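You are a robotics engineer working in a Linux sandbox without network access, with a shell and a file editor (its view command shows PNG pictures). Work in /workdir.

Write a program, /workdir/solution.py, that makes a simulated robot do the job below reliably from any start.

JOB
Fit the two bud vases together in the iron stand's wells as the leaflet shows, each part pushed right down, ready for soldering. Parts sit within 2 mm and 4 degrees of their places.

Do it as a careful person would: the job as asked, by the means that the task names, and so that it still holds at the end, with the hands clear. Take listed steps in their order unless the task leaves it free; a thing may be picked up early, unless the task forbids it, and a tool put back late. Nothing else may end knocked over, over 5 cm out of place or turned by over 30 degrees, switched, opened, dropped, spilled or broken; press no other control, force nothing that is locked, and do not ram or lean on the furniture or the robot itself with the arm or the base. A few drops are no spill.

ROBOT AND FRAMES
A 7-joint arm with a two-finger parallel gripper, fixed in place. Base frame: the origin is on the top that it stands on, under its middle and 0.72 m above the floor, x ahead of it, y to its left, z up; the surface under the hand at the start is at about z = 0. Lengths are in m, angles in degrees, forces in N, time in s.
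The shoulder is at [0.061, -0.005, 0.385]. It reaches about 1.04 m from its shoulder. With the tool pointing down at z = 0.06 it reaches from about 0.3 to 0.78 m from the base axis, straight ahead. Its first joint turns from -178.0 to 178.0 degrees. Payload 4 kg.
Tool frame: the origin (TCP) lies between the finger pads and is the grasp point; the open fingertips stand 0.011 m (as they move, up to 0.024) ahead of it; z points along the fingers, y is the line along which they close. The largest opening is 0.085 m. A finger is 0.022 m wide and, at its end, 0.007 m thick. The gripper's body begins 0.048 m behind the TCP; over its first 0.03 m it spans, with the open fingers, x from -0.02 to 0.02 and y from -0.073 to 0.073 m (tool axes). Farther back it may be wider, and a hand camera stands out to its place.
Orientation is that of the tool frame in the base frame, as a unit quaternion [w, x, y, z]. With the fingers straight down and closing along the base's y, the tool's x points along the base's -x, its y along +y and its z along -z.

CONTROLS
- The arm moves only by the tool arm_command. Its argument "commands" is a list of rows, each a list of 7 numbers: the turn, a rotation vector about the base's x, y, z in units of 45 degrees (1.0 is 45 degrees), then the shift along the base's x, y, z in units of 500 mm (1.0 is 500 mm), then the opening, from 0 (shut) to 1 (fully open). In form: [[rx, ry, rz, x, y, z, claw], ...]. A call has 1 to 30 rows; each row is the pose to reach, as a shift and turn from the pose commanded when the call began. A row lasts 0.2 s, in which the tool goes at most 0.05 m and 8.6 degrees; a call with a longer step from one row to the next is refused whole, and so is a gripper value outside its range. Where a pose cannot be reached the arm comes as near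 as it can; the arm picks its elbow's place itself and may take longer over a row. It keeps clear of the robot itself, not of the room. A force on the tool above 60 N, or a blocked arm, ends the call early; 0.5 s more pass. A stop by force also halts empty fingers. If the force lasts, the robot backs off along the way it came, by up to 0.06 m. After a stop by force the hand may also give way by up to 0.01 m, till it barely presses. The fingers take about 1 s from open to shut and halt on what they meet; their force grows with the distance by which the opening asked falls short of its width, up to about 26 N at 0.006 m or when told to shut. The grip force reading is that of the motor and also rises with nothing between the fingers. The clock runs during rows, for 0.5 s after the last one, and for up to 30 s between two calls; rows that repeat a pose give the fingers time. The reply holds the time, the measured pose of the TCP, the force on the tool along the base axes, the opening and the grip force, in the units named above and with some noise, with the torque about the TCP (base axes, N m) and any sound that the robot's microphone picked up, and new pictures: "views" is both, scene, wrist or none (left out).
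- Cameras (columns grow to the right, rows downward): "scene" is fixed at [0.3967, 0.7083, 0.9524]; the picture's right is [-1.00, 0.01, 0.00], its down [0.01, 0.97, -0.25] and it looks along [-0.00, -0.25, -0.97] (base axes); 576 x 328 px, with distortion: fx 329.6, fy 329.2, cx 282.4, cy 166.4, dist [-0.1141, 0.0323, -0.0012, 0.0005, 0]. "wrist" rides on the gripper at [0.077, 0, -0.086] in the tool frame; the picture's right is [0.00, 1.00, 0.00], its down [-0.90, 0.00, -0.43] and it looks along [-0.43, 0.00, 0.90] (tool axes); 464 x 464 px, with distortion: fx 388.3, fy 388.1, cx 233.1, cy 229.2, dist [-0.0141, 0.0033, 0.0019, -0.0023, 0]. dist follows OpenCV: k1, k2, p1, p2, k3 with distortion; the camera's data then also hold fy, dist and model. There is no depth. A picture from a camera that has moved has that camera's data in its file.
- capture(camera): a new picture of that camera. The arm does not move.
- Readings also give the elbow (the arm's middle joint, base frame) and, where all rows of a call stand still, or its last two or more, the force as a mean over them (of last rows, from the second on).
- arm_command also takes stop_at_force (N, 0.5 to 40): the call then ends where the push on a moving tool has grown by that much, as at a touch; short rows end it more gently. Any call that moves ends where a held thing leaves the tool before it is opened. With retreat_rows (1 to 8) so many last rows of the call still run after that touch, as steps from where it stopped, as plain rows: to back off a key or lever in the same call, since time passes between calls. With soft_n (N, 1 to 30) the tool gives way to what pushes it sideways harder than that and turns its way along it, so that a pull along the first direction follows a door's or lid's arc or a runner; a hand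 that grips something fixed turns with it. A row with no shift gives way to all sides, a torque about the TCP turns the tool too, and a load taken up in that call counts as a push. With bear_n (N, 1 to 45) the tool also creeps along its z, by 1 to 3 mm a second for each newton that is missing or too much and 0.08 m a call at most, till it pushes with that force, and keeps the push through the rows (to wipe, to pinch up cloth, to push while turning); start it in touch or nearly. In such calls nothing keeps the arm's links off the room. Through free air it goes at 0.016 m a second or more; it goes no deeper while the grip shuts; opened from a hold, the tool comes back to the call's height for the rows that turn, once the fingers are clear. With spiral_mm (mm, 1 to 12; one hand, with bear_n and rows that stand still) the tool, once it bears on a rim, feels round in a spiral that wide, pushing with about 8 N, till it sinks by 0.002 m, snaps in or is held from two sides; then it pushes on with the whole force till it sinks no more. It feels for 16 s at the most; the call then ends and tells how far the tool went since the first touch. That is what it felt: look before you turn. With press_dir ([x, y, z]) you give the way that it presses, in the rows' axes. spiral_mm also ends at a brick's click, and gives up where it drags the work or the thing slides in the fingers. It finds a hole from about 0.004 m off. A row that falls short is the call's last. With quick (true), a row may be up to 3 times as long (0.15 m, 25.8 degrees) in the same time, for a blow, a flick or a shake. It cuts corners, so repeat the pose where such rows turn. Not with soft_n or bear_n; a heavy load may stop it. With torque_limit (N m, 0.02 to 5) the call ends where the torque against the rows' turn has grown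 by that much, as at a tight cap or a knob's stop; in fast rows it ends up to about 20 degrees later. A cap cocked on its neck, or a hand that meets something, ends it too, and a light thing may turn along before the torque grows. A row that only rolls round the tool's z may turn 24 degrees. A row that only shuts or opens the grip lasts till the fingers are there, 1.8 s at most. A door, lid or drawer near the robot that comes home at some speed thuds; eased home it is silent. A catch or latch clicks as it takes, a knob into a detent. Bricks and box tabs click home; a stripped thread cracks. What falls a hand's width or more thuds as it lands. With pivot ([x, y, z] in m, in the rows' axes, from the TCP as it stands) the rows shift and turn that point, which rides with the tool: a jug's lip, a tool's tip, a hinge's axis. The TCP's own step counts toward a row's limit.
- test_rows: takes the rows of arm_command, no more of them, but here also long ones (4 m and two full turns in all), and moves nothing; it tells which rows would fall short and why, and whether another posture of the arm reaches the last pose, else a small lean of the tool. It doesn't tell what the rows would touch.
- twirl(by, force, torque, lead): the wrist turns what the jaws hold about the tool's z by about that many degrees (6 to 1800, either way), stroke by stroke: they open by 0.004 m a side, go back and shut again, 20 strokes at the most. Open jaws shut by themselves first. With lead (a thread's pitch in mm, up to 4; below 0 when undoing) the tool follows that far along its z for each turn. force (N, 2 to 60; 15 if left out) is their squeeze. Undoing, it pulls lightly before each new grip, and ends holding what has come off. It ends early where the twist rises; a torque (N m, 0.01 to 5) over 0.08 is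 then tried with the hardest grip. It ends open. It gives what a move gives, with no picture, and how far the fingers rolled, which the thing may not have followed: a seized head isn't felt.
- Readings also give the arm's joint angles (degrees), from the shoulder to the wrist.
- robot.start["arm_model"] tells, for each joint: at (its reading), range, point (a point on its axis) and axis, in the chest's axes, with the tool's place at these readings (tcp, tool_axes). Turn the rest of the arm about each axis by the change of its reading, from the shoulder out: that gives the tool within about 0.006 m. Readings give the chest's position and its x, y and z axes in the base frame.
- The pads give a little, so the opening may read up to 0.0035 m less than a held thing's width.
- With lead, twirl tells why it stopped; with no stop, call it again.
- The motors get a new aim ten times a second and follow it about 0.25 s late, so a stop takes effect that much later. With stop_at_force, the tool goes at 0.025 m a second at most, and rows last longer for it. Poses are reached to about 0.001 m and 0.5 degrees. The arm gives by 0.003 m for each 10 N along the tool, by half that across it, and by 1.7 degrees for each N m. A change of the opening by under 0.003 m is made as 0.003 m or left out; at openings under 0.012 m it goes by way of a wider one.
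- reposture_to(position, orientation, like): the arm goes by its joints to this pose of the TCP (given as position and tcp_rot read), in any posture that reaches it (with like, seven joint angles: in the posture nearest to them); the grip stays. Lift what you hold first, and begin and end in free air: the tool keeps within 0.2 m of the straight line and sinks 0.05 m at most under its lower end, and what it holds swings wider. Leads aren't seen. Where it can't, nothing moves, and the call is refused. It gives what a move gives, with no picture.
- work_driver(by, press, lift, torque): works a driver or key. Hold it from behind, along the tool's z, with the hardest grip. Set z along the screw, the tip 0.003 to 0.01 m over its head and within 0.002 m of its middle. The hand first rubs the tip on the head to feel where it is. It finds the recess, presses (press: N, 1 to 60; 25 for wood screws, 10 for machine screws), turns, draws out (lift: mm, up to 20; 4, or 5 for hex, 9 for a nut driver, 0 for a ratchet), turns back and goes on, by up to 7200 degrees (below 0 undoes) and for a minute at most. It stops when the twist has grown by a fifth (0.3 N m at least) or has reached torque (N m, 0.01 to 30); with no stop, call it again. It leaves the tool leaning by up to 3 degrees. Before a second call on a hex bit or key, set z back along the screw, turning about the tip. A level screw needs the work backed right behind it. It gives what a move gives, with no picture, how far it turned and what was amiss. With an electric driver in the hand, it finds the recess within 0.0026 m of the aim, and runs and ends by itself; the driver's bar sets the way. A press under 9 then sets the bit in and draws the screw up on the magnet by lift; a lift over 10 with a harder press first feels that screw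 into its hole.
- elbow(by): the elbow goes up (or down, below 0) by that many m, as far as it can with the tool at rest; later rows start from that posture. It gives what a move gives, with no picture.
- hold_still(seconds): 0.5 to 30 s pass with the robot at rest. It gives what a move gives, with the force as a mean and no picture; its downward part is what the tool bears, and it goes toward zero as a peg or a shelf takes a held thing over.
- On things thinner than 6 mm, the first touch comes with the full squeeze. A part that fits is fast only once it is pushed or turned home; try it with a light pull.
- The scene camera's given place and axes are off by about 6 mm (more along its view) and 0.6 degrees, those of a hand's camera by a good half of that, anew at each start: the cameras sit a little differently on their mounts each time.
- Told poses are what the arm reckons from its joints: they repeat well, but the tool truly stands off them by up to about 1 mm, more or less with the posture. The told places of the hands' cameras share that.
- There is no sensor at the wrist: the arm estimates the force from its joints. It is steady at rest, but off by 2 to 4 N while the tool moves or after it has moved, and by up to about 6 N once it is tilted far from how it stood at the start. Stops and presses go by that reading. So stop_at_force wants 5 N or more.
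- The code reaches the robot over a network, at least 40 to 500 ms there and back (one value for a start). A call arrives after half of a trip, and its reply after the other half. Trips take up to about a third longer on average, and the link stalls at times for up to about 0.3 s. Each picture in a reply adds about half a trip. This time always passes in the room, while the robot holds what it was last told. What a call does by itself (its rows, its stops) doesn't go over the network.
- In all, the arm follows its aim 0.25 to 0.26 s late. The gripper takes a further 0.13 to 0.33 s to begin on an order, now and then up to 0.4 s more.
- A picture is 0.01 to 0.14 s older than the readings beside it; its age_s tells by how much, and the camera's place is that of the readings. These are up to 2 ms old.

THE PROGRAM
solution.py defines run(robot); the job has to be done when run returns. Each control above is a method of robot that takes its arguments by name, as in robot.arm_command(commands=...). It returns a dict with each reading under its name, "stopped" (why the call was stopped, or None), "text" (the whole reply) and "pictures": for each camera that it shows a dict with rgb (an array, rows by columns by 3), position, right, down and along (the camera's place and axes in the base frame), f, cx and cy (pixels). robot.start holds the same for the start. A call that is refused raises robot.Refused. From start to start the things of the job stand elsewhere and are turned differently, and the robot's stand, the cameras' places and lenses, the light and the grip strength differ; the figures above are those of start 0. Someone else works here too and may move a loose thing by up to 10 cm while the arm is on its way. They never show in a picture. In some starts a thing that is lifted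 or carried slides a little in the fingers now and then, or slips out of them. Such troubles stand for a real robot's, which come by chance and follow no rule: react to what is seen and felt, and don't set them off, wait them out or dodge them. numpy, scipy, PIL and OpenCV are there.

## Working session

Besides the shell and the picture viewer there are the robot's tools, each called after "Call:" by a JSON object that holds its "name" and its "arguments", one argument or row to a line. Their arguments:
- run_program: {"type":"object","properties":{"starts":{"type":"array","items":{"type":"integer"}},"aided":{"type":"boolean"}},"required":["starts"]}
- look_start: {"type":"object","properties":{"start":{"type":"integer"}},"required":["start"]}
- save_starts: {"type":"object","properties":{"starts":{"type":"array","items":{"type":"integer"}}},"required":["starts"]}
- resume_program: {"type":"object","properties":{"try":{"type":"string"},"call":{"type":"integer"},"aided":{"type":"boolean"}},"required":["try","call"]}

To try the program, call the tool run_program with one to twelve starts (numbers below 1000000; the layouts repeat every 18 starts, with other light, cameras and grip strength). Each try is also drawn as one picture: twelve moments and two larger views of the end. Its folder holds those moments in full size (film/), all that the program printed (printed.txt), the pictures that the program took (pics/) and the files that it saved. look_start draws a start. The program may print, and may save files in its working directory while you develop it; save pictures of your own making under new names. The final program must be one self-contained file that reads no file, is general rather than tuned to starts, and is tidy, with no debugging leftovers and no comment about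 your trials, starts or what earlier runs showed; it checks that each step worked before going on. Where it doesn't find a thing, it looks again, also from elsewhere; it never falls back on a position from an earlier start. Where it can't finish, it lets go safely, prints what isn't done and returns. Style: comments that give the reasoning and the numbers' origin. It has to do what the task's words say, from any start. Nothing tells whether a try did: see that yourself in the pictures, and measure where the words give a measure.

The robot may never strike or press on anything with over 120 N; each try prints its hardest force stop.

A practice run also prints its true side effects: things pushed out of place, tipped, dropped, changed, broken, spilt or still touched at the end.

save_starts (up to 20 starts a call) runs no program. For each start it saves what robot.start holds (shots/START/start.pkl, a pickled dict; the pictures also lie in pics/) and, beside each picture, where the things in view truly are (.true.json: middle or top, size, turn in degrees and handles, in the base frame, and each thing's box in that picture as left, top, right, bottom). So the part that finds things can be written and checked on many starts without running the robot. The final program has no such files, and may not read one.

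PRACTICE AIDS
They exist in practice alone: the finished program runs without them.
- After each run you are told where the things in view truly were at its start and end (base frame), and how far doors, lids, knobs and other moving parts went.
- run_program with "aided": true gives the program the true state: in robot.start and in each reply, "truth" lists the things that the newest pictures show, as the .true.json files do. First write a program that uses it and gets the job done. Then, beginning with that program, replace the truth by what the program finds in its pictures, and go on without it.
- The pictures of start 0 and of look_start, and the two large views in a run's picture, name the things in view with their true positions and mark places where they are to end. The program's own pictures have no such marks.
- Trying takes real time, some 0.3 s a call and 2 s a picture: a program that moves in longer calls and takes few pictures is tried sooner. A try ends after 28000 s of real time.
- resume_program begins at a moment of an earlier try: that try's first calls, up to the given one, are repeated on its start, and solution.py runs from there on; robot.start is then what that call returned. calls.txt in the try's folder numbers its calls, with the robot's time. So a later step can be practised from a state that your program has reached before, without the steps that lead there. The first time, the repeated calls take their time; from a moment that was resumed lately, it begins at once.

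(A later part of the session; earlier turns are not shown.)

Call:
{"name": "run_program", "arguments": {
  "starts": [0,1,3,4,5,8,11,13,14,15,16,17],
  "aided": true
}}

```text
start 0: the program ran to its end; ended at 894 s after 472 calls; force stops 0; side effects: none; picture: runs/012_start0/film.png
truly, at the start (base frame, m): vase foot middle [0.487, 0.446, 0.036], turned -149.0 degrees; vase foot middle [0.321, 0.618, 0.036], turned -115.0 degrees; brass bead middle [0.414, 0.472, 0.017], turned -48.0 degrees; brass bead middle [0.216, 0.583, 0.017], turned 135.0 degrees; engraved belly middle [0.445, 0.247, 0.055], turned 135.0 degrees; engraved belly middle [0.127, 0.566, 0.055], turned 135.0 degrees; vase shoulder middle [0.328, 0.338, 0.036], turned 5.0 degrees; vase shoulder middle [0.195, 0.471, 0.036], turned 97.0 degrees; brass bead middle [0.421, 0.378, 0.017], turned 135.0 degrees; brass bead middle [0.233, 0.534, 0.017], turned 166.0 degrees; vase neck middle [0.39, 0.508, 0.035], turned 49.0 degrees; vase neck middle [0.169, 0.607, 0.035], turned 28.0 degrees; flared mouth middle [0.548, 0.35, 0.026], turned 135.0 degrees; flared mouth middle [0.235, 0.648, 0.026], turned 20.0 degrees; hand brush middle [0.544, 0.085, 0.039], turned -129.0 degrees; water dish middle [0.705, 0.274, 0.028], turned 135.0 degrees
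truly, at the end (base frame, m): vase foot middle [0.368, 0.425, 0.052], turned -59.0 degrees; vase foot middle [0.304, 0.488, 0.052], turned 116.0 degrees; brass bead middle [0.368, 0.425, 0.061], turned 12.0 degrees; brass bead middle [0.304, 0.488, 0.178], turned -4.0 degrees; engraved belly middle [0.368, 0.425, 0.108], turned -85.0 degrees; engraved belly middle [0.304, 0.488, 0.108], turned -5.0 degrees; vase shoulder middle [0.368, 0.425, 0.168], turned 25.0 degrees; vase shoulder middle [0.304, 0.488, 0.168], turned -62.0 degrees; brass bead middle [0.304, 0.489, 0.061], turned -15.0 degrees; brass bead middle [0.368, 0.425, 0.178], turned -164.0 degrees; vase neck middle [0.368, 0.424, 0.205], turned 140.0 degrees; vase neck middle [0.304, 0.488, 0.205], turned -112.0 degrees; flared mouth middle [0.304, 0.488, 0.233], turned 45.0 degrees; flared mouth middle [0.368, 0.424, 0.233], turned 101.0 degrees; iron soldering stand middle [0.336, 0.456, 0.023], turned 135.0 degrees; vase parts board middle [0.336, 0.456, 0.01], turned 135.0 degrees
Both vases are fitted.

start 1: the program ran to its end; ended at 655 s after 319 calls; force stops 0; side effects: none; picture: runs/012_start1/film.png
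truly, at the start (base frame, m): vase foot middle [0.49, 0.432, 0.036], turned 162.0 degrees; vase foot middle [0.239, 0.591, 0.036], turned 145.0 degrees; brass bead middle [0.463, 0.336, 0.017], turned 135.0 degrees; brass bead middle [0.303, 0.375, 0.017], turned 109.0 degrees; engraved belly middle [0.436, 0.502, 0.055], turned 55.0 degrees; engraved belly middle [0.231, 0.414, 0.055], turned 137.0 degrees; vase shoulder middle [0.363, 0.31, 0.036], turned 141.0 degrees; vase shoulder middle [0.166, 0.477, 0.036], turned -78.0 degrees; brass bead middle [0.451, 0.287, 0.017], turned 59.0 degrees; brass bead middle [0.126, 0.539, 0.017], turned -157.0 degrees; vase neck middle [0.437, 0.225, 0.035], turned 178.0 degrees; vase neck middle [0.35, 0.575, 0.035], turned -156.0 degrees; flared mouth middle [0.53, 0.356, 0.026], turned 125.0 degrees; flared mouth middle [0.258, 0.681, 0.026], turned 156.0 degrees; bud vase leaflet middle [0.161, 0.233, 0.133], turned 140.0 degrees; holding cord middle [-0.334, 0.558, 0.186]
truly, at the end (base frame, m): vase foot middle [0.367, 0.425, 0.052], turned -159.0 degrees; vase foot middle [0.304, 0.488, 0.052], turned 15.0 degrees; brass bead middle [0.367, 0.425, 0.061], turned -135.0 degrees; engraved belly middle [0.367, 0.425, 0.109], turned 95.0 degrees; engraved belly middle [0.308, 0.406, 0.034], turned 106.0 degrees; vase shoulder middle [0.363, 0.31, 0.036], turned 141.0 degrees; vase shoulder middle [0.166, 0.477, 0.036], turned -78.0 degrees; brass bead middle [0.305, 0.487, 0.061], turned -31.0 degrees; brass bead middle [0.126, 0.539, 0.017], turned -157.0 degrees; vase neck middle [0.437, 0.225, 0.035], turned 178.0 degrees; vase neck middle [0.35, 0.575, 0.035], turned -156.0 degrees; flared mouth middle [0.53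, 0.356, 0.026], turned 125.0 degrees; flared mouth middle [0.258, 0.681, 0.026], turned 156.0 degrees; iron soldering stand middle [0.336, 0.456, 0.023], turned 135.0 degrees; vase parts board middle [0.336, 0.456, 0.01], turned 135.0 degrees; bud vase leaflet middle [0.161, 0.233, 0.133], turned 140.0 degrees
Setback: the hand met something on its way down to a bead.
Setback: no belly was found that the hand can get at.
Setback: no belly was found that the hand can get at.
Setback: no belly was found that the hand can get at.
Setback: no belly was found that the hand can get at.
Setback: no belly was found that the hand can get at.
Setback: no belly was found that the hand can get at.
Setback: no belly was found that the hand can get at.
Not done: still to be fitted are 2 x shoulder, 2 x bead, 2 x neck, 2 x mouth, 1 x belly.

start 3: the program ran to its end; ended at 818 s after 485 calls; force stops 0; side effects: none; picture: runs/012_start3/film.png
truly, at the start (base frame, m): vase foot middle [0.459, 0.484, 0.036], turned 39.0 degrees; vase foot middle [0.274, 0.621, 0.036], turned 35.0 degrees; brass bead middle [0.48, 0.398, 0.017], turned 90.0 degrees; brass bead middle [0.359, 0.584, 0.017], turned -15.0 degrees; engraved belly middle [0.48, 0.264, 0.055], turned 16.0 degrees; engraved belly middle [0.311, 0.373, 0.055], turned -130.0 degrees; vase shoulder middle [0.385, 0.308, 0.036], turned 135.0 degrees; vase shoulder middle [0.171, 0.465, 0.036], turned 52.0 degrees; brass bead middle [0.459, 0.35, 0.017], turned -69.0 degrees; brass bead middle [0.379, 0.533, 0.017], turned 122.0 degrees; vase neck middle [0.231, 0.417, 0.035], turned -178.0 degrees; vase neck middle [0.225, 0.499, 0.035], turned 169.0 degrees; flared mouth middle [0.548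, 0.35, 0.026], turned 135.0 degrees; flared mouth middle [0.105, 0.583, 0.026], turned -35.0 degrees; bud vase leaflet middle [0.138, 0.254, 0.133], turned 129.0 degrees; iron soldering stand middle [0.336, 0.456, 0.023], turned 135.0 degrees
truly, at the end (base frame, m): vase foot middle [0.368, 0.425, 0.052], turned 118.0 degrees; vase foot middle [0.304, 0.488, 0.052], turned -65.0 degrees; brass bead middle [0.368, 0.425, 0.178], turned -180.0 degrees; brass bead middle [0.304, 0.488, 0.061], turned -105.0 degrees; engraved belly middle [0.304, 0.489, 0.108], turned -73.0 degrees; engraved belly middle [0.368, 0.424, 0.108], turned -90.0 degrees; vase shoulder middle [0.368, 0.424, 0.168], turned -84.0 degrees; vase shoulder middle [0.304, 0.489, 0.168], turned -78.0 degrees; brass bead middle [0.304, 0.488, 0.178], turned -158.0 degrees; brass bead middle [0.367, 0.425, 0.061], turned -158.0 degrees; vase neck middle [0.368, 0.424, 0.205], turned -137.0 degrees; vase neck middle [0.304, 0.488, 0.205], turned -11.0 degrees; flared mouth middle [0.367, 0.425, 0.233], turned -77.0 degrees; flared mouth middle [0.304, 0.488, 0.233], turned 175.0 degrees; iron soldering stand middle [0.336, 0.456, 0.023], turned 135.0 degrees; vase parts board middle [0.336, 0.456, 0.01], turned 135.0 degrees
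Setback: a foot is not where it was.
Both vases are fitted.

start 4: the program ran to its end; ended at 912 s after 491 calls; force stops 0; side effects: none; picture: runs/012_start4/film.png
truly, at the start (base frame, m): vase foot middle [0.293, 0.35, 0.036], turned -40.0 degrees; vase foot middle [0.31, 0.624, 0.036], turned -142.0 degrees; brass bead middle [0.252, 0.446, 0.017], turned -136.0 degrees; brass bead middle [0.384, 0.51, 0.017], turned 29.0 degrees; engraved belly middle [0.521, 0.422, 0.055], turned -52.0 degrees; engraved belly middle [0.103, 0.546, 0.055], turned 54.0 degrees; vase shoulder middle [0.441, 0.471, 0.036], turned 67.0 degrees; vase shoulder middle [0.203, 0.493, 0.036], turned 135.0 degrees; brass bead middle [0.495, 0.327, 0.017], turned 140.0 degrees; brass bead middle [0.214, 0.588, 0.017], turned 129.0 degrees; vase neck middle [0.402, 0.284, 0.035], turned 27.0 degrees; vase neck middle [0.173, 0.626, 0.035], turned 135.0 degrees; flared mouth middle [0.562, 0.357, 0.026], turned 180.0 degrees; flared mouth middle [0.23, 0.668, 0.026], turned 135.0 degrees; hand brush middle [0.544, 0.085, 0.039], turned -129.0 degrees; water dish middle [0.705, 0.274, 0.028], turned 135.0 degrees
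truly, at the end (base frame, m): vase foot middle [0.368, 0.425, 0.052], turned -39.0 degrees; vase foot middle [0.305, 0.488, 0.052], turned 119.0 degrees; brass bead middle [0.305, 0.488, 0.061], turned 104.0 degrees; brass bead middle [0.368, 0.425, 0.061], turned 90.0 degrees; engraved belly middle [0.368, 0.424, 0.108], turned 38.0 degrees; engraved belly middle [0.305, 0.488, 0.108], turned -110.0 degrees; vase shoulder middle [0.368, 0.424, 0.168], turned 145.0 degrees; vase shoulder middle [0.305, 0.488, 0.168], turned 5.0 degrees; brass bead middle [0.305, 0.488, 0.178], turned 0.0 degrees; brass bead middle [0.367, 0.424, 0.178], turned 170.0 degrees; vase neck middle [0.368, 0.424, 0.205], turned 167.0 degrees; vase neck middle [0.304, 0.488, 0.205], turned -15.0 degrees; flared mouth middle [0.305, 0.488, 0.233], turned 89.0 degrees; flared mouth middle [0.367, 0.424, 0.233], turned 105.0 degrees; iron soldering stand middle [0.336, 0.456, 0.023], turned 135.0 degrees; vase parts board middle [0.336, 0.456, 0.01], turned 135.0 degrees
Setback: the arm stopped in row 5: the held thing left the tool; the commanded pose is now the measured one.
Both vases are fitted.

start 5: the program ran to its end; ended at 754 s after 469 calls; force stops 0; side effects: none; picture: runs/012_start5/film.png
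truly, at the start (base frame, m): vase foot middle [0.661, -0.072, 0.036], turned -94.0 degrees; vase foot middle [0.661, 0.241, 0.036], turned -55.0 degrees; brass bead middle [0.584, -0.027, 0.017], turned 46.0 degrees; brass bead middle [0.627, 0.113, 0.017], turned 171.0 degrees; engraved belly middle [0.658, -0.169, 0.055], turned 51.0 degrees; engraved belly middle [0.556, 0.298, 0.055], turned -79.0 degrees; vase shoulder middle [0.508, -0.041, 0.036], turned 2.0 degrees; vase shoulder middle [0.469, 0.243, 0.036], turned -150.0 degrees; brass bead middle [0.638, 0.163, 0.017], turned 139.0 degrees; brass bead middle [0.565, 0.2, 0.017], turned 90.0 degrees; vase neck middle [0.565, -0.15, 0.035], turned 90.0 degrees; vase neck middle [0.493, 0.145, 0.035], turned 149.0 degrees; flared mouth middle [0.67, 0.012, 0.026], turned -89.0 degrees; flared mouth middle [0.635, 0.31, 0.026], turned 90.0 degrees; iron soldering stand middle [0.56, 0.085, 0.023], turned 90.0 degrees; vase parts board middle [0.56, 0.085, 0.01], turned 90.0 degrees
truly, at the end (base frame, m): vase foot middle [0.56, 0.13, 0.052], turned 176.0 degrees; vase foot middle [0.56, 0.04, 0.052], turned 35.0 degrees; brass bead middle [0.56, 0.04, 0.178], turned -173.0 degrees; brass bead middle [0.56, 0.04, 0.061], turned -119.0 degrees; engraved belly middle [0.561, 0.129, 0.108], turned 11.0 degrees; engraved belly middle [0.56, 0.04, 0.108], turned -39.0 degrees; vase shoulder middle [0.56, 0.04, 0.168], turned 92.0 degrees; vase shoulder middle [0.56, 0.13, 0.168], turned 50.0 degrees; brass bead middle [0.561, 0.13, 0.061], turned 39.0 degrees; brass bead middle [0.56, 0.129, 0.178], turned -60.0 degrees; vase neck middle [0.56, 0.13, 0.205], turned 10.0 degrees; vase neck middle [0.56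, 0.04, 0.205], turned 119.0 degrees; flared mouth middle [0.56, 0.04, 0.233], turned 0.0 degrees; flared mouth middle [0.56, 0.13, 0.233], turned -50.0 degrees; iron soldering stand middle [0.56, 0.085, 0.023], turned 90.0 degrees; vase parts board middle [0.56, 0.085, 0.01], turned 90.0 degrees
Both vases are fitted.

start 8: the program ran to its end; ended at 977 s after 516 calls; force stops 0; side effects: none; picture: runs/012_start8/film.png
truly, at the start (base frame, m): vase foot middle [0.477, 0.395, 0.036], turned -173.0 degrees; vase foot middle [0.25, 0.551, 0.036], turned -50.0 degrees; brass bead middle [0.374, 0.333, 0.017], turned -119.0 degrees; brass bead middle [0.38, 0.484, 0.017], turned 171.0 degrees; engraved belly middle [0.41, 0.212, 0.055], turned 135.0 degrees; engraved belly middle [0.32, 0.51, 0.055], turned -43.0 degrees; vase shoulder middle [0.35, 0.272, 0.036], turned 135.0 degrees; vase shoulder middle [0.083, 0.533, 0.036], turned -28.0 degrees; brass bead middle [0.475, 0.277, 0.017], turned 20.0 degrees; brass bead middle [0.231, 0.368, 0.017], turned 155.0 degrees; vase neck middle [0.303, 0.334, 0.035], turned 59.0 degrees; vase neck middle [0.191, 0.526, 0.035], turned -130.0 degrees; flared mouth middle [0.513, 0.315, 0.026], turned 135.0 degrees; flared mouth middle [0.153, 0.477, 0.026], turned 162.0 degrees; bud vase leaflet middle [0.158, 0.204, 0.133], turned 138.0 degrees; iron soldering stand middle [0.301, 0.421, 0.023], turned 135.0 degrees
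truly, at the end (base frame, m): vase foot middle [0.269, 0.452, 0.052], turned 102.0 degrees; vase foot middle [0.332, 0.389, 0.052], turned -19.0 degrees; brass bead middle [0.332, 0.389, 0.178], turned 31.0 degrees; brass bead middle [0.269, 0.452, 0.061], turned 131.0 degrees; engraved belly middle [0.269, 0.453, 0.108], turned 95.0 degrees; engraved belly middle [0.332, 0.389, 0.108], turned 47.0 degrees; vase shoulder middle [0.333, 0.389, 0.168], turned -84.0 degrees; vase shoulder middle [0.269, 0.452, 0.168], turned -168.0 degrees; brass bead middle [0.269, 0.452, 0.178], turned -64.0 degrees; brass bead middle [0.333, 0.389, 0.061], turned -175.0 degrees; vase neck middle [0.332, 0.389, 0.205], turned -80.0 degrees; vase neck middle [0.269, 0.452, 0.205], turned 110.0 degrees; flared mouth middle [0.269, 0.452, 0.233], turned 55.0 degrees; flared mouth middle [0.332, 0.389, 0.233], turned -158.0 degrees; iron soldering stand middle [0.301, 0.421, 0.023], turned 135.0 degrees; vase parts board middle [0.301, 0.421, 0.01], turned 135.0 degrees
Setback: the arm stopped in row 3: the held thing left the tool; the commanded pose is now the measured one.
Setback: the arm stopped in row 1: the held thing left the tool; the commanded pose is now the measured one.
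Both vases are fitted.

start 11: the program ran to its end; ended at 752 s after 472 calls; force stops 0; side effects: none; picture: runs/012_start11/film.png
truly, at the start (base frame, m): vase foot middle [0.495, 0.402, 0.036], turned 173.0 degrees; vase foot middle [0.344, 0.566, 0.036], turned 106.0 degrees; brass bead middle [0.476, 0.302, 0.017], turned 168.0 degrees; brass bead middle [0.258, 0.637, 0.017], turned -56.0 degrees; engraved belly middle [0.445, 0.247, 0.055], turned 135.0 degrees; engraved belly middle [0.095, 0.554, 0.055], turned -100.0 degrees; vase shoulder middle [0.255, 0.418, 0.036], turned 50.0 degrees; vase shoulder middle [0.216, 0.567, 0.036], turned 136.0 degrees; brass bead middle [0.421, 0.378, 0.017], turned 135.0 degrees; brass bead middle [0.379, 0.337, 0.017], turned 73.0 degrees; vase neck middle [0.402, 0.284, 0.035], turned 50.0 degrees; vase neck middle [0.158, 0.587, 0.035], turned 76.0 degrees; flared mouth middle [0.432, 0.486, 0.026], turned -162.0 degrees; flared mouth middle [0.226, 0.706, 0.026], turned 105.0 degrees; bud vase leaflet middle [0.098, 0.278, 0.133], turned 133.0 degrees; iron soldering stand middle [0.336, 0.456, 0.023], turned 135.0 degrees
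truly, at the end (base frame, m): vase foot middle [0.305, 0.488, 0.052], turned 81.0 degrees; vase foot middle [0.368, 0.424, 0.052], turned -174.0 degrees; brass bead middle [0.305, 0.488, 0.178], turned 128.0 degrees; brass bead middle [0.367, 0.424, 0.178], turned -16.0 degrees; engraved belly middle [0.368, 0.425, 0.108], turned -85.0 degrees; engraved belly middle [0.305, 0.489, 0.108], turned 90.0 degrees; vase shoulder middle [0.368, 0.424, 0.168], turned 80.0 degrees; vase shoulder middle [0.304, 0.488, 0.168], turned 6.0 degrees; brass bead middle [0.369, 0.424, 0.061], turned 165.0 degrees; brass bead middle [0.305, 0.488, 0.061], turned -66.0 degrees; vase neck middle [0.368, 0.424, 0.205], turned -169.0 degrees; vase neck middle [0.304, 0.488, 0.205], turned -65.0 degrees; flared mouth middle [0.368, 0.424, 0.233], turned -82.0 degrees; flared mouth middle [0.305, 0.488, 0.233], turned -45.0 degrees; iron soldering stand middle [0.336, 0.456, 0.023], turned 135.0 degrees; vase parts board middle [0.336, 0.456, 0.01], turned 135.0 degrees
Both vases are fitted.

start 13: the program ran to its end; ended at 883 s after 469 calls; force stops 0; side effects: none; picture: runs/012_start13/film.png
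truly, at the start (base frame, m): vase foot middle [0.429, 0.199, 0.036], turned 140.0 degrees; vase foot middle [0.526, 0.264, 0.036], turned -156.0 degrees; brass bead middle [0.575, 0.015, 0.017], turned -154.0 degrees; brass bead middle [0.438, 0.038, 0.017], turned 91.0 degrees; engraved belly middle [0.596, -0.06, 0.055], turned 28.0 degrees; engraved belly middle [0.451, 0.386, 0.055], turned -134.0 degrees; vase shoulder middle [0.424, -0.046, 0.036], turned 20.0 degrees; vase shoulder middle [0.44, 0.275, 0.036], turned 90.0 degrees; brass bead middle [0.584, 0.112, 0.017], turned -13.0 degrees; brass bead middle [0.59, 0.177, 0.017], turned 0.0 degrees; vase neck middle [0.509, -0.043, 0.035], turned 7.0 degrees; vase neck middle [0.53, 0.321, 0.035], turned 100.0 degrees; flared mouth middle [0.429, 0.099, 0.026], turned 162.0 degrees; flared mouth middle [0.585, 0.36, 0.026], turned 90.0 degrees; bud vase leaflet middle [0.264, 0.131, 0.133], turned 87.0 degrees; iron soldering stand middle [0.51, 0.135, 0.023], turned 90.0 degrees
truly, at the end (base frame, m): vase foot middle [0.51, 0.09, 0.052], turned 170.0 degrees; vase foot middle [0.51, 0.18, 0.052], turned 74.0 degrees; brass bead middle [0.51, 0.181, 0.178], turned 116.0 degrees; brass bead middle [0.51, 0.09, 0.178], turned -81.0 degrees; engraved belly middle [0.51, 0.09, 0.108], turned 118.0 degrees; engraved belly middle [0.51, 0.18, 0.108], turned 86.0 degrees; vase shoulder middle [0.51, 0.18, 0.168], turned -10.0 degrees; vase shoulder middle [0.51, 0.091, 0.168], turned 130.0 degrees; brass bead middle [0.511, 0.091, 0.061], turned 77.0 degrees; brass bead middle [0.51, 0.18, 0.061], turned -93.0 degrees; vase neck middle [0.51, 0.09, 0.205], turned 97.0 degrees; vase neck middle [0.51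, 0.181, 0.205], turned -59.0 degrees; flared mouth middle [0.51, 0.09, 0.233], turned 122.0 degrees; flared mouth middle [0.51, 0.18, 0.233], turned -40.0 degrees; iron soldering stand middle [0.51, 0.135, 0.023], turned 90.0 degrees; vase parts board middle [0.51, 0.135, 0.01], turned 90.0 degrees
Both vases are fitted.

start 14: the program did not end by itself; ended at 52 s after 20 calls; force stops 0; side effects: none; picture: runs/012_start14/film.png
truly, at the start (base frame, m): vase foot middle [0.47, 0.39, 0.036], turned -115.0 degrees; vase foot middle [0.293, 0.605, 0.036], turned 135.0 degrees; brass bead middle [0.273, 0.392, 0.017], turned 83.0 degrees; brass bead middle [0.216, 0.583, 0.017], turned 135.0 degrees; engraved belly middle [0.459, 0.227, 0.055], turned 18.0 degrees; engraved belly middle [0.092, 0.576, 0.055], turned -136.0 degrees; vase shoulder middle [0.368, 0.291, 0.036], turned -138.0 degrees; vase shoulder middle [0.141, 0.513, 0.036], turned 96.0 degrees; brass bead middle [0.441, 0.448, 0.017], turned 14.0 degrees; brass bead middle [0.364, 0.565, 0.017], turned -74.0 degrees; vase neck middle [0.52, 0.424, 0.035], turned 146.0 degrees; vase neck middle [0.231, 0.45, 0.035], turned 158.0 degrees; flared mouth middle [0.532, 0.351, 0.026], turned -32.0 degrees; flared mouth middle [0.226, 0.684, 0.026], turned 144.0 degrees; hand brush middle [0.544, 0.085, 0.039], turned -129.0 degrees; water dish middle [0.705, 0.274, 0.028], turned 135.0 degrees
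truly, at the end (base frame, m): vase foot middle [0.47, 0.39, 0.036], turned -115.0 degrees; vase foot middle [0.293, 0.605, 0.036], turned 135.0 degrees; brass bead middle [0.273, 0.392, 0.017], turned 83.0 degrees; brass bead middle [0.216, 0.583, 0.017], turned 135.0 degrees; engraved belly middle [0.459, 0.227, 0.055], turned 18.0 degrees; engraved belly middle [0.092, 0.576, 0.055], turned -136.0 degrees; vase shoulder middle [0.368, 0.291, 0.036], turned -138.0 degrees; vase shoulder middle [0.141, 0.513, 0.036], turned 96.0 degrees; brass bead middle [0.441, 0.448, 0.017], turned 14.0 degrees; brass bead middle [0.364, 0.565, 0.017], turned -74.0 degrees; vase neck middle [0.52, 0.424, 0.035], turned 146.0 degrees; vase neck middle [0.231, 0.45, 0.035], turned 158.0 degrees; flared mouth middle [0.532, 0.351, 0.026], turned -32.0 degrees; flared mouth middle [0.226, 0.684, 0.026], turned 144.0 degrees; iron soldering stand middle [0.336, 0.456, 0.023], turned 135.0 degrees; vase parts board middle [0.336, 0.456, 0.01], turned 135.0 degrees

start 15: the program ran to its end; ended at 956 s after 548 calls; force stops 0; side effects: none; picture: runs/012_start15/film.png
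truly, at the start (base frame, m): vase foot middle [0.484, 0.414, 0.036], turned 135.0 degrees; vase foot middle [0.287, 0.352, 0.036], turned 103.0 degrees; brass bead middle [0.455, 0.317, 0.017], turned 40.0 degrees; brass bead middle [0.313, 0.584, 0.017], turned 64.0 degrees; engraved belly middle [0.445, 0.247, 0.055], turned 135.0 degrees; engraved belly middle [0.257, 0.612, 0.055], turned -42.0 degrees; vase shoulder middle [0.374, 0.284, 0.036], turned -142.0 degrees; vase shoulder middle [0.228, 0.411, 0.036], turned -162.0 degrees; brass bead middle [0.357, 0.548, 0.017], turned 112.0 degrees; brass bead middle [0.458, 0.485, 0.017], turned -156.0 degrees; vase neck middle [0.404, 0.495, 0.035], turned 173.0 degrees; vase neck middle [0.173, 0.626, 0.035], turned 135.0 degrees; flared mouth middle [0.554, 0.317, 0.026], turned 161.0 degrees; flared mouth middle [0.167, 0.478, 0.026], turned 6.0 degrees; bud vase leaflet middle [0.118, 0.269, 0.133], turned 137.0 degrees; iron soldering stand middle [0.336, 0.456, 0.023], turned 135.0 degrees
truly, at the end (base frame, m): vase foot middle [0.304, 0.488, 0.052], turned 45.0 degrees; vase foot middle [0.368, 0.424, 0.052], turned -177.0 degrees; brass bead middle [0.304, 0.488, 0.178], turned -39.0 degrees; brass bead middle [0.368, 0.424, 0.178], turned 116.0 degrees; engraved belly middle [0.304, 0.488, 0.108], turned 95.0 degrees; engraved belly middle [0.368, 0.424, 0.108], turned -2.0 degrees; vase shoulder middle [0.304, 0.489, 0.168], turned -163.0 degrees; vase shoulder middle [0.367, 0.424, 0.168], turned -121.0 degrees; brass bead middle [0.368, 0.424, 0.061], turned -158.0 degrees; brass bead middle [0.304, 0.489, 0.061], turned 114.0 degrees; vase neck middle [0.368, 0.424, 0.205], turned -107.0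 degrees; vase neck middle [0.304, 0.489, 0.205], turned 7.0 degrees; flared mouth middle [0.304, 0.488, 0.233], turned 131.0 degrees; flared mouth middle [0.368, 0.424, 0.233], turned 86.0 degrees; iron soldering stand middle [0.336, 0.456, 0.023], turned 135.0 degrees; vase parts board middle [0.336, 0.456, 0.01], turned 135.0 degrees
Setback: the hand met something on its way down to a neck.
Setback: the hand met something on its way down to a neck.
Setback: the hand met something on its way down to a neck.
Both vases are fitted.

start 16: the program ran to its end; ended at 964 s after 503 calls; force stops 0; side effects: none; picture: runs/012_start16/film.png
truly, at the start (base frame, m): vase foot middle [0.373, 0.53, 0.036], turned 36.0 degrees; vase foot middle [0.335, 0.605, 0.036], turned -130.0 degrees; brass bead middle [0.463, 0.336, 0.017], turned 135.0 degrees; brass bead middle [0.215, 0.646, 0.017], turned 38.0 degrees; engraved belly middle [0.486, 0.242, 0.055], turned 113.0 degrees; engraved belly middle [0.095, 0.574, 0.055], turned -147.0 degrees; vase shoulder middle [0.396, 0.283, 0.036], turned 177.0 degrees; vase shoulder middle [0.308, 0.365, 0.036], turned 39.0 degrees; brass bead middle [0.441, 0.407, 0.017], turned 112.0 degrees; brass bead middle [0.434, 0.477, 0.017], turned 140.0 degrees; vase neck middle [0.502, 0.413, 0.035], turned 68.0 degrees; vase neck middle [0.173, 0.626, 0.035], turned 135.0 degrees; flared mouth middle [0.535, 0.315, 0.026], turned 159.0 degrees; flared mouth middle [0.187, 0.451, 0.026], turned -89.0 degrees; hand brush middle [0.544, 0.085, 0.039], turned -129.0 degrees; nail brush middle [0.361, -0.057, 0.017], turned 173.0 degrees
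truly, at the end (base frame, m): vase foot middle [0.368, 0.424, 0.052], turned 126.0 degrees; vase foot middle [0.304, 0.488, 0.052], turned 140.0 degrees; brass bead middle [0.367, 0.425, 0.178], turned -135.0 degrees; brass bead middle [0.305, 0.488, 0.178], turned -53.0 degrees; engraved belly middle [0.368, 0.424, 0.108], turned -107.0 degrees; engraved belly middle [0.305, 0.488, 0.108], turned 64.0 degrees; vase shoulder middle [0.304, 0.488, 0.168], turned 147.0 degrees; vase shoulder middle [0.368, 0.424, 0.168], turned -12.0 degrees; brass bead middle [0.305, 0.488, 0.061], turned 71.0 degrees; brass bead middle [0.368, 0.424, 0.061], turned -130.0 degrees; vase neck middle [0.368, 0.424, 0.205], turned 158.0 degrees; vase neck middle [0.304, 0.488, 0.205], turned 25.0 degrees; flared mouth middle [0.305, 0.488, 0.233], turned 120.0 degrees; flared mouth middle [0.368, 0.424, 0.233], turned -9.0 degrees; iron soldering stand middle [0.336, 0.456, 0.023], turned 135.0 degrees; vase parts board middle [0.336, 0.456, 0.01], turned 135.0 degrees
Setback: a foot is not where it was.
Both vases are fitted.

start 17: the program ran to its end; ended at 767 s after 473 calls; force stops 0; side effects: none; picture: runs/012_start17/film.png
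truly, at the start (base frame, m): vase foot middle [0.658, -0.032, 0.036], turned 130.0 degrees; vase foot middle [0.665, 0.203, 0.036], turned -129.0 degrees; brass bead middle [0.66, 0.054, 0.017], turned 26.0 degrees; brass bead middle [0.638, 0.1, 0.017], turned -91.0 degrees; engraved belly middle [0.496, -0.174, 0.055], turned 39.0 degrees; engraved belly middle [0.458, 0.17, 0.055], turned 115.0 degrees; vase shoulder middle [0.49, -0.055, 0.036], turned 90.0 degrees; vase shoulder middle [0.467, 0.029, 0.036], turned -48.0 degrees; brass bead middle [0.525, 0.209, 0.017], turned 106.0 degrees; brass bead middle [0.452, 0.338, 0.017], turned 132.0 degrees; vase neck middle [0.561, -0.032, 0.035], turned 165.0 degrees; vase neck middle [0.591, 0.294, 0.035], turned 108.0 degrees; flared mouth middle [0.633, -0.16, 0.026], turned 179.0 degrees; flared mouth middle [0.508, 0.289, 0.026], turned 95.0 degrees; iron soldering stand middle [0.56, 0.085, 0.023], turned 90.0 degrees; vase parts board middle [0.56, 0.085, 0.01], turned 90.0 degrees
truly, at the end (base frame, m): vase foot middle [0.561, 0.04, 0.052], turned -141.0 degrees; vase foot middle [0.56, 0.13, 0.052], turned 131.0 degrees; brass bead middle [0.561, 0.13, 0.061], turned -74.0 degrees; brass bead middle [0.561, 0.04, 0.061], turned 48.0 degrees; engraved belly middle [0.56, 0.13, 0.108], turned 9.0 degrees; engraved belly middle [0.561, 0.04, 0.108], turned 125.0 degrees; vase shoulder middle [0.56, 0.13, 0.168], turned 51.0 degrees; vase shoulder middle [0.561, 0.04, 0.168], turned 163.0 degrees; brass bead middle [0.56, 0.04, 0.178], turned 126.0 degrees; brass bead middle [0.56, 0.13, 0.178], turned 12.0 degrees; vase neck middle [0.56, 0.04, 0.205], turned -45.0 degrees; vase neck middle [0.56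, 0.131, 0.205], turned -22.0 degrees; flared mouth middle [0.56, 0.131, 0.233], turned 139.0 degrees; flared mouth middle [0.56, 0.04, 0.233], turned 145.0 degrees; iron soldering stand middle [0.56, 0.085, 0.023], turned 90.0 degrees; vase parts board middle [0.56, 0.085, 0.01], turned 90.0 degrees
Both vases are fitted.
```

```bash
cd /workdir; ls runs/012_start14 runs/012_start14/pics; cat runs/012_start14/dbg.txt; cat runs/012_start14/printed.txt; tail -5 runs/012_start14/calls.txt; for s in 0 1 3 4 5 8 11 13 15 16 17; do echo "--- $s"; grep -E '!|PRINT|stock|unreach|cpu' runs/012_start$s/dbg.txt | cut -c1-330 | head -24; done
```

```text
runs/012_start14:
calls.txt
dbg.txt
film
film.png
pics
printed.txt
solution.py

runs/012_start14/pics:
000_scene.json
000_scene.png
000_wrist.json
000_wrist.png
004_wrist.json
004_wrist.png
007_wrist.json
007_wrist.png
010_wrist.json
010_wrist.png
013_wrist.json
013_wrist.png
016_wrist.json
016_wrist.png
019_wrist.json
019_wrist.png
023_wrist.json
023_wrist.png
025_wrist.json
025_wrist.png
028_wrist.json
028_wrist.png
  35.7 #13 calibrate [335.8 455.8  34. ] 135.03 [0.8, 0.76, 0.9, 0.76, 0.81, 0.9] [[0.336, 0.456, 0.023]]
16 43.3 s arm_command
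17 46.5 s arm_command
18 47.5 s arm_command
19 51.0 s arm_command
20 52.0 s arm_command
--- 0
  53.5 #21 stock True 8s bea 0.74 [175   5  17] | mou 0.73 [-225   75   26] | mou 0.71 [207  65  26] | bea 0.71 [128 -18  17] | foo 0.62 [125 104  36] | bea 0.61 [-115    5   17] | sho 0.58 [110 -89  36] | bea 0.58 [-44  66  17] | foo 0.56 [-114  100   36] | bel 0.54 [-225  -70   54] | sho 0.52 [-78 -90  36] | bel 0.47 [226 -71 
 893.7 #472 PRINT Both vases are fitted.
 893.7 #472 cpu 63
--- 1
  45.8 #20 stock True 8s bea 0.81 [207 -90  17] | mou 0.77 [214 104  26] | bea 0.77 [-34 -81  17] | mou 0.75 [-208   67   26] | bea 0.73 [-201  -38   17] | foo 0.71 [-126   92   36] | bel 0.71 [-38 103  55] | foo 0.71 [164  27  36] | bea 0.70 [-175    5   17] | sho 0.68 [ 135 -105   36] | sho 0.67 [-122  -84   36] | bel 0.64 [  
 162.7 #93   ! stopped stopped in row 3: the force on the tool changed by as much as was aske [ 0.5 -0.2 29.1] [-0.7, -2.0, -1.6] {'stop_at_force': 8}
 162.7 #93 PRINT Setback: the hand met something on its way down to a bead.
 176.9 #100 stock True 29s bea 0.84 [207 -90  17] | mou 0.78 [214 104  26] | mou 0.74 [-208   67   26] | bea 0.70 [-202  -38   17] | bel 0.69 [-38 103  55] | bea 0.68 [-176    5   17] | sho 0.67 [-122  -84   36] | sho 0.67 [ 135 -105   36] | bel 0.71 [-16 -55  34] lean 77 | bea 0.57 [-36 -84  17] | nec 0.75 [74 94 34] | nec 0.72
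 347.9 #194 PRINT Setback: no belly was found that the hand can get at.
 361.3 #201 stock True 1s bea 0.84 [207 -90  17] | mou 0.78 [214 104  26] | mou 0.71 [-208   67   26] | sho 0.70 [ 135 -105   36] | sho 0.66 [-122  -84   36] | bel 0.72 [-16 -55  34] lean 77 | bea 0.58 [-36 -83  17] | nec 0.77 [74 94 34] | nec 0.73 [-235  -92   34]
 361.3 #201 PRINT Setback: no belly was found that the hand can get at.
 376.2 #207 stock True 1s bea 0.83 [207 -90  17] | mou 0.79 [214 104  26] | mou 0.73 [-208   67   26] | sho 0.68 [ 135 -105   36] | sho 0.65 [-122  -84   36] | bel 0.72 [-16 -55  34] lean 77 | bea 0.58 [-36 -83  17] | nec 0.76 [74 94 34] | nec 0.73 [-235  -92   34]
 405.0 #218 stock True 1s bea 0.79 [207 -90  17] | mou 0.78 [-208   67   26] | mou 0.77 [214 104  26] | sho 0.72 [ 135 -105   36] | sho 0.71 [-122  -84   36] | bel 0.74 [-16 -55  34] lean 77 | bea 0.64 [-36 -83  17] | nec 0.80 [74 94 35] | nec 0.72 [-235  -92   34]
 405.0 #218 PRINT Setback: no belly was found that the hand can get at.
 418.2 #224 stock True 1s bea 0.83 [207 -90  17] | mou 0.77 [214 104  26] | mou 0.73 [-208   67   26] | sho 0.68 [ 135 -105   36] | sho 0.64 [-122  -84   36] | bel 0.70 [-16 -55  34] lean 77 | bea 0.58 [-35 -83  17] | nec 0.74 [74 94 35] | nec 0.71 [-235  -92   34]
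 446.8 #235 stock True 1s mou 0.79 [-208   67   26] | bea 0.78 [207 -90  17] | mou 0.77 [214 104  26] | sho 0.71 [ 135 -105   36] | sho 0.69 [-122  -84   36] | bel 0.74 [-16 -55  34] lean 77 | bea 0.64 [-35 -83  17] | nec 0.79 [74 94 35] | nec 0.72 [-235  -92   34]
 463.8 #243 stock True 2s mou 0.80 [-208   67   26] | bea 0.77 [207 -90  17] | mou 0.76 [214 104  26] | sho 0.70 [ 135 -105   36] | sho 0.69 [-122  -84   36] | bel 0.72 [-16 -55  34] lean 77 | bea 0.63 [-35 -83  17] | nec 0.77 [74 94 35] | nec 0.73 [-235  -92   34]
 463.8 #243 PRINT Setback: no belly was found that the hand can get at.
 479.8 #249 stock True 1s bea 0.84 [207 -90  17] | mou 0.77 [214 104  26] | mou 0.72 [-208   67   26] | sho 0.69 [-122  -84   36] | sho 0.66 [ 135 -105   36] | bel 0.72 [-16 -55  35] lean 77 | bea 0.57 [-35 -83  17] | nec 0.73 [74 94 35] | nec 0.72 [-235  -92   34]
 508.9 #260 stock True 1s bea 0.78 [207 -90  17] | mou 0.78 [-208   67   26] | mou 0.77 [214 104  26] | sho 0.71 [-122  -84   36] | sho 0.68 [ 135 -105   36] | bel 0.75 [-16 -55  34] lean 77 | bea 0.62 [-35 -84  17] | nec 0.78 [74 94 35] | nec 0.72 [-235  -92   34]
 525.8 #268 stock True 2s mou 0.79 [-208   67   26] | bea 0.78 [207 -90  17] | mou 0.78 [214 104  26] | sho 0.72 [-122  -84   36] | sho 0.69 [ 135 -105   36] | bel 0.73 [-16 -55  34] lean 77 | bea 0.62 [-35 -84  17] | nec 0.76 [74 94 35] | nec 0.72 [-235  -92   34]
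 525.8 #268 PRINT Setback: no belly was found that the hand can get at.
 541.7 #274 stock True 1s bea 0.84 [207 -90  17] | mou 0.77 [214 104  26] | mou 0.74 [-208   67   26] | sho 0.70 [ 135 -105   36] | bel 0.73 [-16 -55  34] lean 77 | sho 0.64 [-122  -84   36] | bea 0.59 [-36 -83  17] | nec 0.79 [74 94 35] | nec 0.72 [-235  -92   34]
 570.6 #285 stock True 1s mou 0.80 [-208   67   26] | bea 0.79 [207 -90  17] | mou 0.76 [214 104  26] | sho 0.70 [ 135 -105   36] | sho 0.70 [-122  -84   36] | bel 0.75 [-16 -55  34] lean 77 | bea 0.63 [-35 -84  17] | nec 0.80 [74 94 35] | nec 0.72 [-235  -92   34]
 587.5 #293 stock True 2s mou 0.81 [-208   67   26] | bea 0.79 [207 -90  17] | mou 0.75 [214 104  26] | sho 0.70 [ 135 -105   36] | sho 0.69 [-122  -84   36] | bel 0.73 [-16 -55  34] lean 77 | bea 0.62 [-35 -84  17] | nec 0.77 [74 94 35] | nec 0.71 [-235  -92   34]
 587.5 #293 PRINT Setback: no belly was found that the hand can get at.
 603.1 #299 stock True 1s bea 0.82 [207 -90  17] | mou 0.79 [214 104  26] | mou 0.73 [-208   67   26] | sho 0.68 [ 135 -105   36] | bel 0.73 [-16 -55  34] lean 77 | sho 0.63 [-122  -84   36] | bea 0.58 [-35 -83  17] | nec 0.78 [74 94 35] | nec 0.73 [-235  -92   34]
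 631.9 #310 stock True 1s mou 0.79 [-208   67   26] | bea 0.78 [207 -90  17] | mou 0.76 [214 104  26] | sho 0.71 [ 135 -105   36] | sho 0.70 [-122  -84   36] | bel 0.75 [-16 -55  34] lean 77 | bea 0.63 [-35 -83  17] | nec 0.80 [74 94 35] | nec 0.72 [-235  -92   34]
--- 3
  47.7 #20 stock True 8s bea 0.83 [24 85 17] | bea 0.82 [-144   61   17] | foo 0.79 [160  73  36] | mou 0.78 [-225   75   26] | bea 0.77 [ 74 107  17] | bea 0.76 [-163   12   17] | foo 0.75 [-67 107  36] | mou 0.73 [253 -74  26] | sho 0.70 [-140  -70   36] | sho 0.69 [ 123 -110   36] | bel 0.65 [-41 -76  54] | bel 0.65 [-239  -3
  67.8 #27 PRINT Setback: a foot is not where it was.
  82.6 #34 stock True 2s bea 0.83 [24 85 17] | bea 0.81 [-143   61   17] | foo 0.79 [160  73  36] | bea 0.78 [-163   12   17] | mou 0.76 [-225   75   26] | bea 0.76 [ 74 107  17] | foo 0.76 [-62  77  36] | mou 0.73 [253 -74  26] | sho 0.71 [ 123 -110   36] | sho 0.70 [-140  -70   36] | bel 0.64 [-238  -34   55] | bel 0.64 [-41 -
 817.8 #485 PRINT Both vases are fitted.
 817.8 #485 cpu 68
--- 4
  50.7 #20 stock True 8s mou 0.80 [225  75  26] | mou 0.74 [-230   90   26] | bea 0.69 [180   7  17] | bea 0.68 [ 52 -66  17] | bea 0.64 [-205   21   17] | bea 0.64 [ 4 72 17] | sho 0.63 [120 -68  36] | sho 0.58 [-64  85  36] | foo 0.57 [ -45 -105   36] | foo 0.56 [137 101  36] | bel 0.55 [-155  107   55] | nec 0.73 [-169  -75  
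 418.1 #223   ! stopped stopped in row 5: the held thing left the tool; the commanded pose is  [ 0.  -0.   0.5] [-0.7, 0.9, -0.9] {}
 418.1 #223 PRINT Setback: the arm stopped in row 5: the held thing left the tool; the commanded pose is now the measured one.
 431.9 #230 stock True 2s mou 0.78 [225  75  26] | mou 0.73 [-230   90   26] | bea 0.70 [180   7  17] | bea 0.63 [-205   21   17] | sho 0.62 [120 -68  36] | sho 0.56 [-56  78  36] | nec 0.70 [-169  -75   34] | nec 0.58 [235   5  34]
 911.5 #491 PRINT Both vases are fitted.
 911.5 #491 cpu 68
--- 5
  48.4 #21 stock True 8s mou 0.79 [225  75  26] | mou 0.76 [-73 110  26] | bea 0.65 [115   5  17] | bea 0.64 [-112   24   17] | foo 0.61 [156 101  36] | bea 0.60 [78 78 17] | bea 0.59 [28 67 17] | bel 0.59 [-254   98   55] | sho 0.56 [-126  -52   36] | sho 0.56 [157 -91  36] | foo 0.54 [-157  101   36] | bel 0.53 [212  -3  55] |
 753.8 #469 PRINT Both vases are fitted.
 753.8 #469 cpu 66
--- 8
  51.3 #20 stock True 8s mou 0.77 [-225   75   26] | mou 0.75 [144 -64  26] | bea 0.73 [ 12 -86  17] | sho 0.72 [233 -74  36] | foo 0.72 [128  56  36] | bel 0.70 [49 77 55] | bea 0.68 [-114  -10   17] | bea 0.66 [-11 101  17] | sho 0.60 [-140  -70   36] | foo 0.60 [-143  106   36] | bea 0.57 [-225   21   17] | bel 0.56 [-225  -7
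  84.0 #34   ! stopped stopped in row 3: the held thing left the tool; the commanded pose is  [ 0.3  0.6 -0.2] [2.4, -2.4, 0.7] {}
  84.0 #34 PRINT Setback: the arm stopped in row 3: the held thing left the tool; the commanded pose is now the measured one.
 100.3 #41 stock True 2s mou 0.75 [-225   75   26] | mou 0.74 [144 -64  26] | bea 0.72 [ 12 -86  17] | sho 0.71 [233 -74  36] | bea 0.69 [-114  -10   17] | bel 0.69 [49 77 54] | foo 0.69 [128  56  36] | bea 0.64 [-11 101  17] | sho 0.63 [-140  -70   36] | foo 0.58 [-143  106   36] | bel 0.57 [-225  -70   54] | bea 0.54 [-225   2
 184.6 #88   ! stopped stopped in row 1: the held thing left the tool; the commanded pose is  [  0.3   0.1 -74.4] [0.7, -1.1, 0.5] {}
 184.6 #88 PRINT Setback: the arm stopped in row 1: the held thing left the tool; the commanded pose is now the measured one.
 199.7 #95 stock True 2s mou 0.75 [144 -64  26] | bea 0.74 [ 12 -86  17] | mou 0.74 [-225   75   26] | sho 0.72 [233 -74  36] | bea 0.71 [-114  -10   17] | bel 0.69 [49 77 54] | bea 0.65 [-11 101  17] | sho 0.64 [-140  -70   36] | foo 0.58 [-144  108   36] | bel 0.57 [-225  -70   55] | bea 0.53 [-225   22   17] | nec 0.72 [-63 -
 976.6 #516 PRINT Both vases are fitted.
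 976.6 #516 cpu 79
--- 11
  46.3 #20 stock True 8s bea 0.79 [183  73  17] | mou 0.75 [-47  89  26] | bea 0.72 [-115    5   17] | bea 0.71 [-115  -54   17] | bea 0.69 [-209  -10   17] | foo 0.69 [72 84 36] | sho 0.68 [163  -6  36] | mou 0.66 [255  99  26] | foo 0.66 [-151   74   36] | sho 0.65 [ 30 -84  36] | nec 0.75 [-169  -75   34] | bel 0.52 [-225  -7
 752.1 #472 PRINT Both vases are fitted.
 752.1 #472 cpu 66
--- 13
  53.5 #20 stock True 9s mou 0.78 [225  75  26] | bea 0.76 [-120   65   17] | bea 0.76 [-97 -72  17] | bea 0.76 [42 80 17] | foo 0.74 [129  16  36] | sho 0.74 [140 -70  36] | foo 0.74 [ 64 -81  36] | mou 0.74 [-36 -81  26] | bea 0.72 [-23  74  17] | bel 0.70 [-195   86   55] | bel 0.67 [251 -59  55] | sho 0.65 [-181  -86   36] |
 882.9 #469 PRINT Both vases are fitted.
 882.9 #469 cpu 67
--- 15
  48.7 #20 stock True 8s mou 0.82 [-253   56   26] | bel 0.79 [166  54  55] | bea 0.78 [50 80 17] | mou 0.78 [ 135 -104   26] | bea 0.77 [-66 107  17] | bea 0.75 [-184  -14   17] | foo 0.73 [-135   75   36] | bea 0.72 [107  74  17] | sho 0.71 [  44 -108   36] | foo 0.67 [ -39 -108   36] | sho 0.66 [-149  -95   36] | bel 0.59 [-2
 583.3 #345   ! stopped stopped in row 6: the force on the tool changed by as much as was aske [0.7 0.8 9.7] [1.8, 2.6, -0.8] {'stop_at_force': 8}
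 583.3 #345 PRINT Setback: the hand met something on its way down to a neck.
 598.0 #352 stock True 0s mou 0.81 [-253   56   26] | mou 0.79 [ 135 -104   26] | nec 0.75 [-21  76  34] | nec 0.75 [235   5  34]
 614.1 #361   ! stopped stopped in row 6: the force on the tool changed by as much as was aske [0.8 0.7 9.4] [0.9, 1.9, 1.7] {'stop_at_force': 8}
 614.1 #361 PRINT Setback: the hand met something on its way down to a neck.
 628.3 #368 stock True 0s mou 0.79 [-253   56   26] | mou 0.77 [ 135 -104   26] | nec 0.77 [235   5  34] | nec 0.72 [-21  76  34]
 657.4 #379 stock True 0s mou 0.80 [-253   56   26] | mou 0.75 [ 135 -104   26] | nec 0.79 [-21  76  34] | nec 0.79 [235   5  34]
 672.0 #388   ! stopped stopped in row 6: the force on the tool changed by as much as was aske [ 0.9  1.1 10. ] [1.0, 0.5, 1.3] {'stop_at_force': 8}
 672.0 #388 PRINT Setback: the hand met something on its way down to a neck.
 685.9 #395 stock True 0s mou 0.80 [-253   56   26] | mou 0.78 [ 135 -104   26] | nec 0.76 [-21  76  34] | nec 0.73 [235   5  34]
 715.1 #406 stock True 0s mou 0.80 [-253   56   26] | mou 0.78 [ 135 -104   26] | nec 0.80 [-21  76  34] | nec 0.78 [235   5  34]
 732.1 #414 stock True 1s mou 0.80 [-253   56   26] | mou 0.76 [ 135 -104   26] | nec 0.78 [-21  76  34] | nec 0.78 [235   5  34]
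 956.0 #548 PRINT Both vases are fitted.
 956.0 #548 cpu 76
--- 16
  49.7 #20 stock False 33s mou 0.78 [ 102 -110   26] | mou 0.73 [-240   41   26] | bea 0.64 [-109   39   17] | foo 0.63 [26 79 36] | bea 0.62 [-55  84  17] | sho 0.61 [-45 -84  36] | foo 0.61 [106 105  36] | bea 0.59 [-176    5   17] | sho 0.59 [-166  -80   36] | bel 0.53 [-258  -45   55] | bel 0.46 [254 -86  55] | bea 0.45 [-17
 108.1 #31 stock True 3s mou 0.76 [ 102 -109   26] | mou 0.73 [-240   41   26] | bea 0.68 [-55  84  17] | bea 0.64 [-176    5   17] | bea 0.64 [-110   39   17] | sho 0.63 [-166  -80   36] | foo 0.62 [26 79 36] | sho 0.62 [-45 -84  36] | foo 0.60 [106 105  36] | bea 0.56 [220  49  17] | bel 0.55 [-258  -45   55] | bel 0.46 [254 -
 123.3 #38 PRINT Setback: a foot is not where it was.
 138.9 #45 stock False 27s mou 0.76 [ 102 -109   26] | mou 0.75 [-240   41   26] | bea 0.65 [-109   40   17] | bea 0.63 [-55  85  17] | foo 0.61 [-4 75 36] | sho 0.61 [-46 -84  36] | foo 0.61 [106 105  36] | bea 0.60 [-176    5   17] | sho 0.59 [-165  -80   36] | bel 0.52 [-258  -45   55] | bel 0.46 [254 -86  54] | nec 0.58 [-14
 195.9 #56 stock True 3s mou 0.75 [ 102 -109   26] | mou 0.73 [-240   41   26] | bea 0.67 [-55  85  17] | bea 0.65 [-109   39   17] | bea 0.64 [-175    5   17] | foo 0.62 [-4 75 36] | sho 0.62 [-166  -80   36] | sho 0.61 [-46 -84  36] | foo 0.60 [106 105  36] | bel 0.54 [-258  -45   55] | bel 0.45 [254 -87  55] | bea 0.45 [216  
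 963.6 #503 PRINT Both vases are fitted.
 963.6 #503 cpu 125
--- 17
  49.1 #20 stock True 8s bea 0.78 [ 254 -108   17] | mou 0.77 [-246   73   26] | mou 0.77 [205 -52  26] | bea 0.75 [15 78 17] | bea 0.75 [124 -35  17] | bea 0.73 [-31 100  17] | foo 0.72 [-117   98   36] | sho 0.69 [-140  -70   36] | foo 0.65 [118 105  36] | sho 0.64 [-56 -93  36] | bel 0.63 [  85 -103   55] | nec 0.75 [-117    
 766.5 #473 PRINT Both vases are fitted.
 766.5 #473 cpu 67
```

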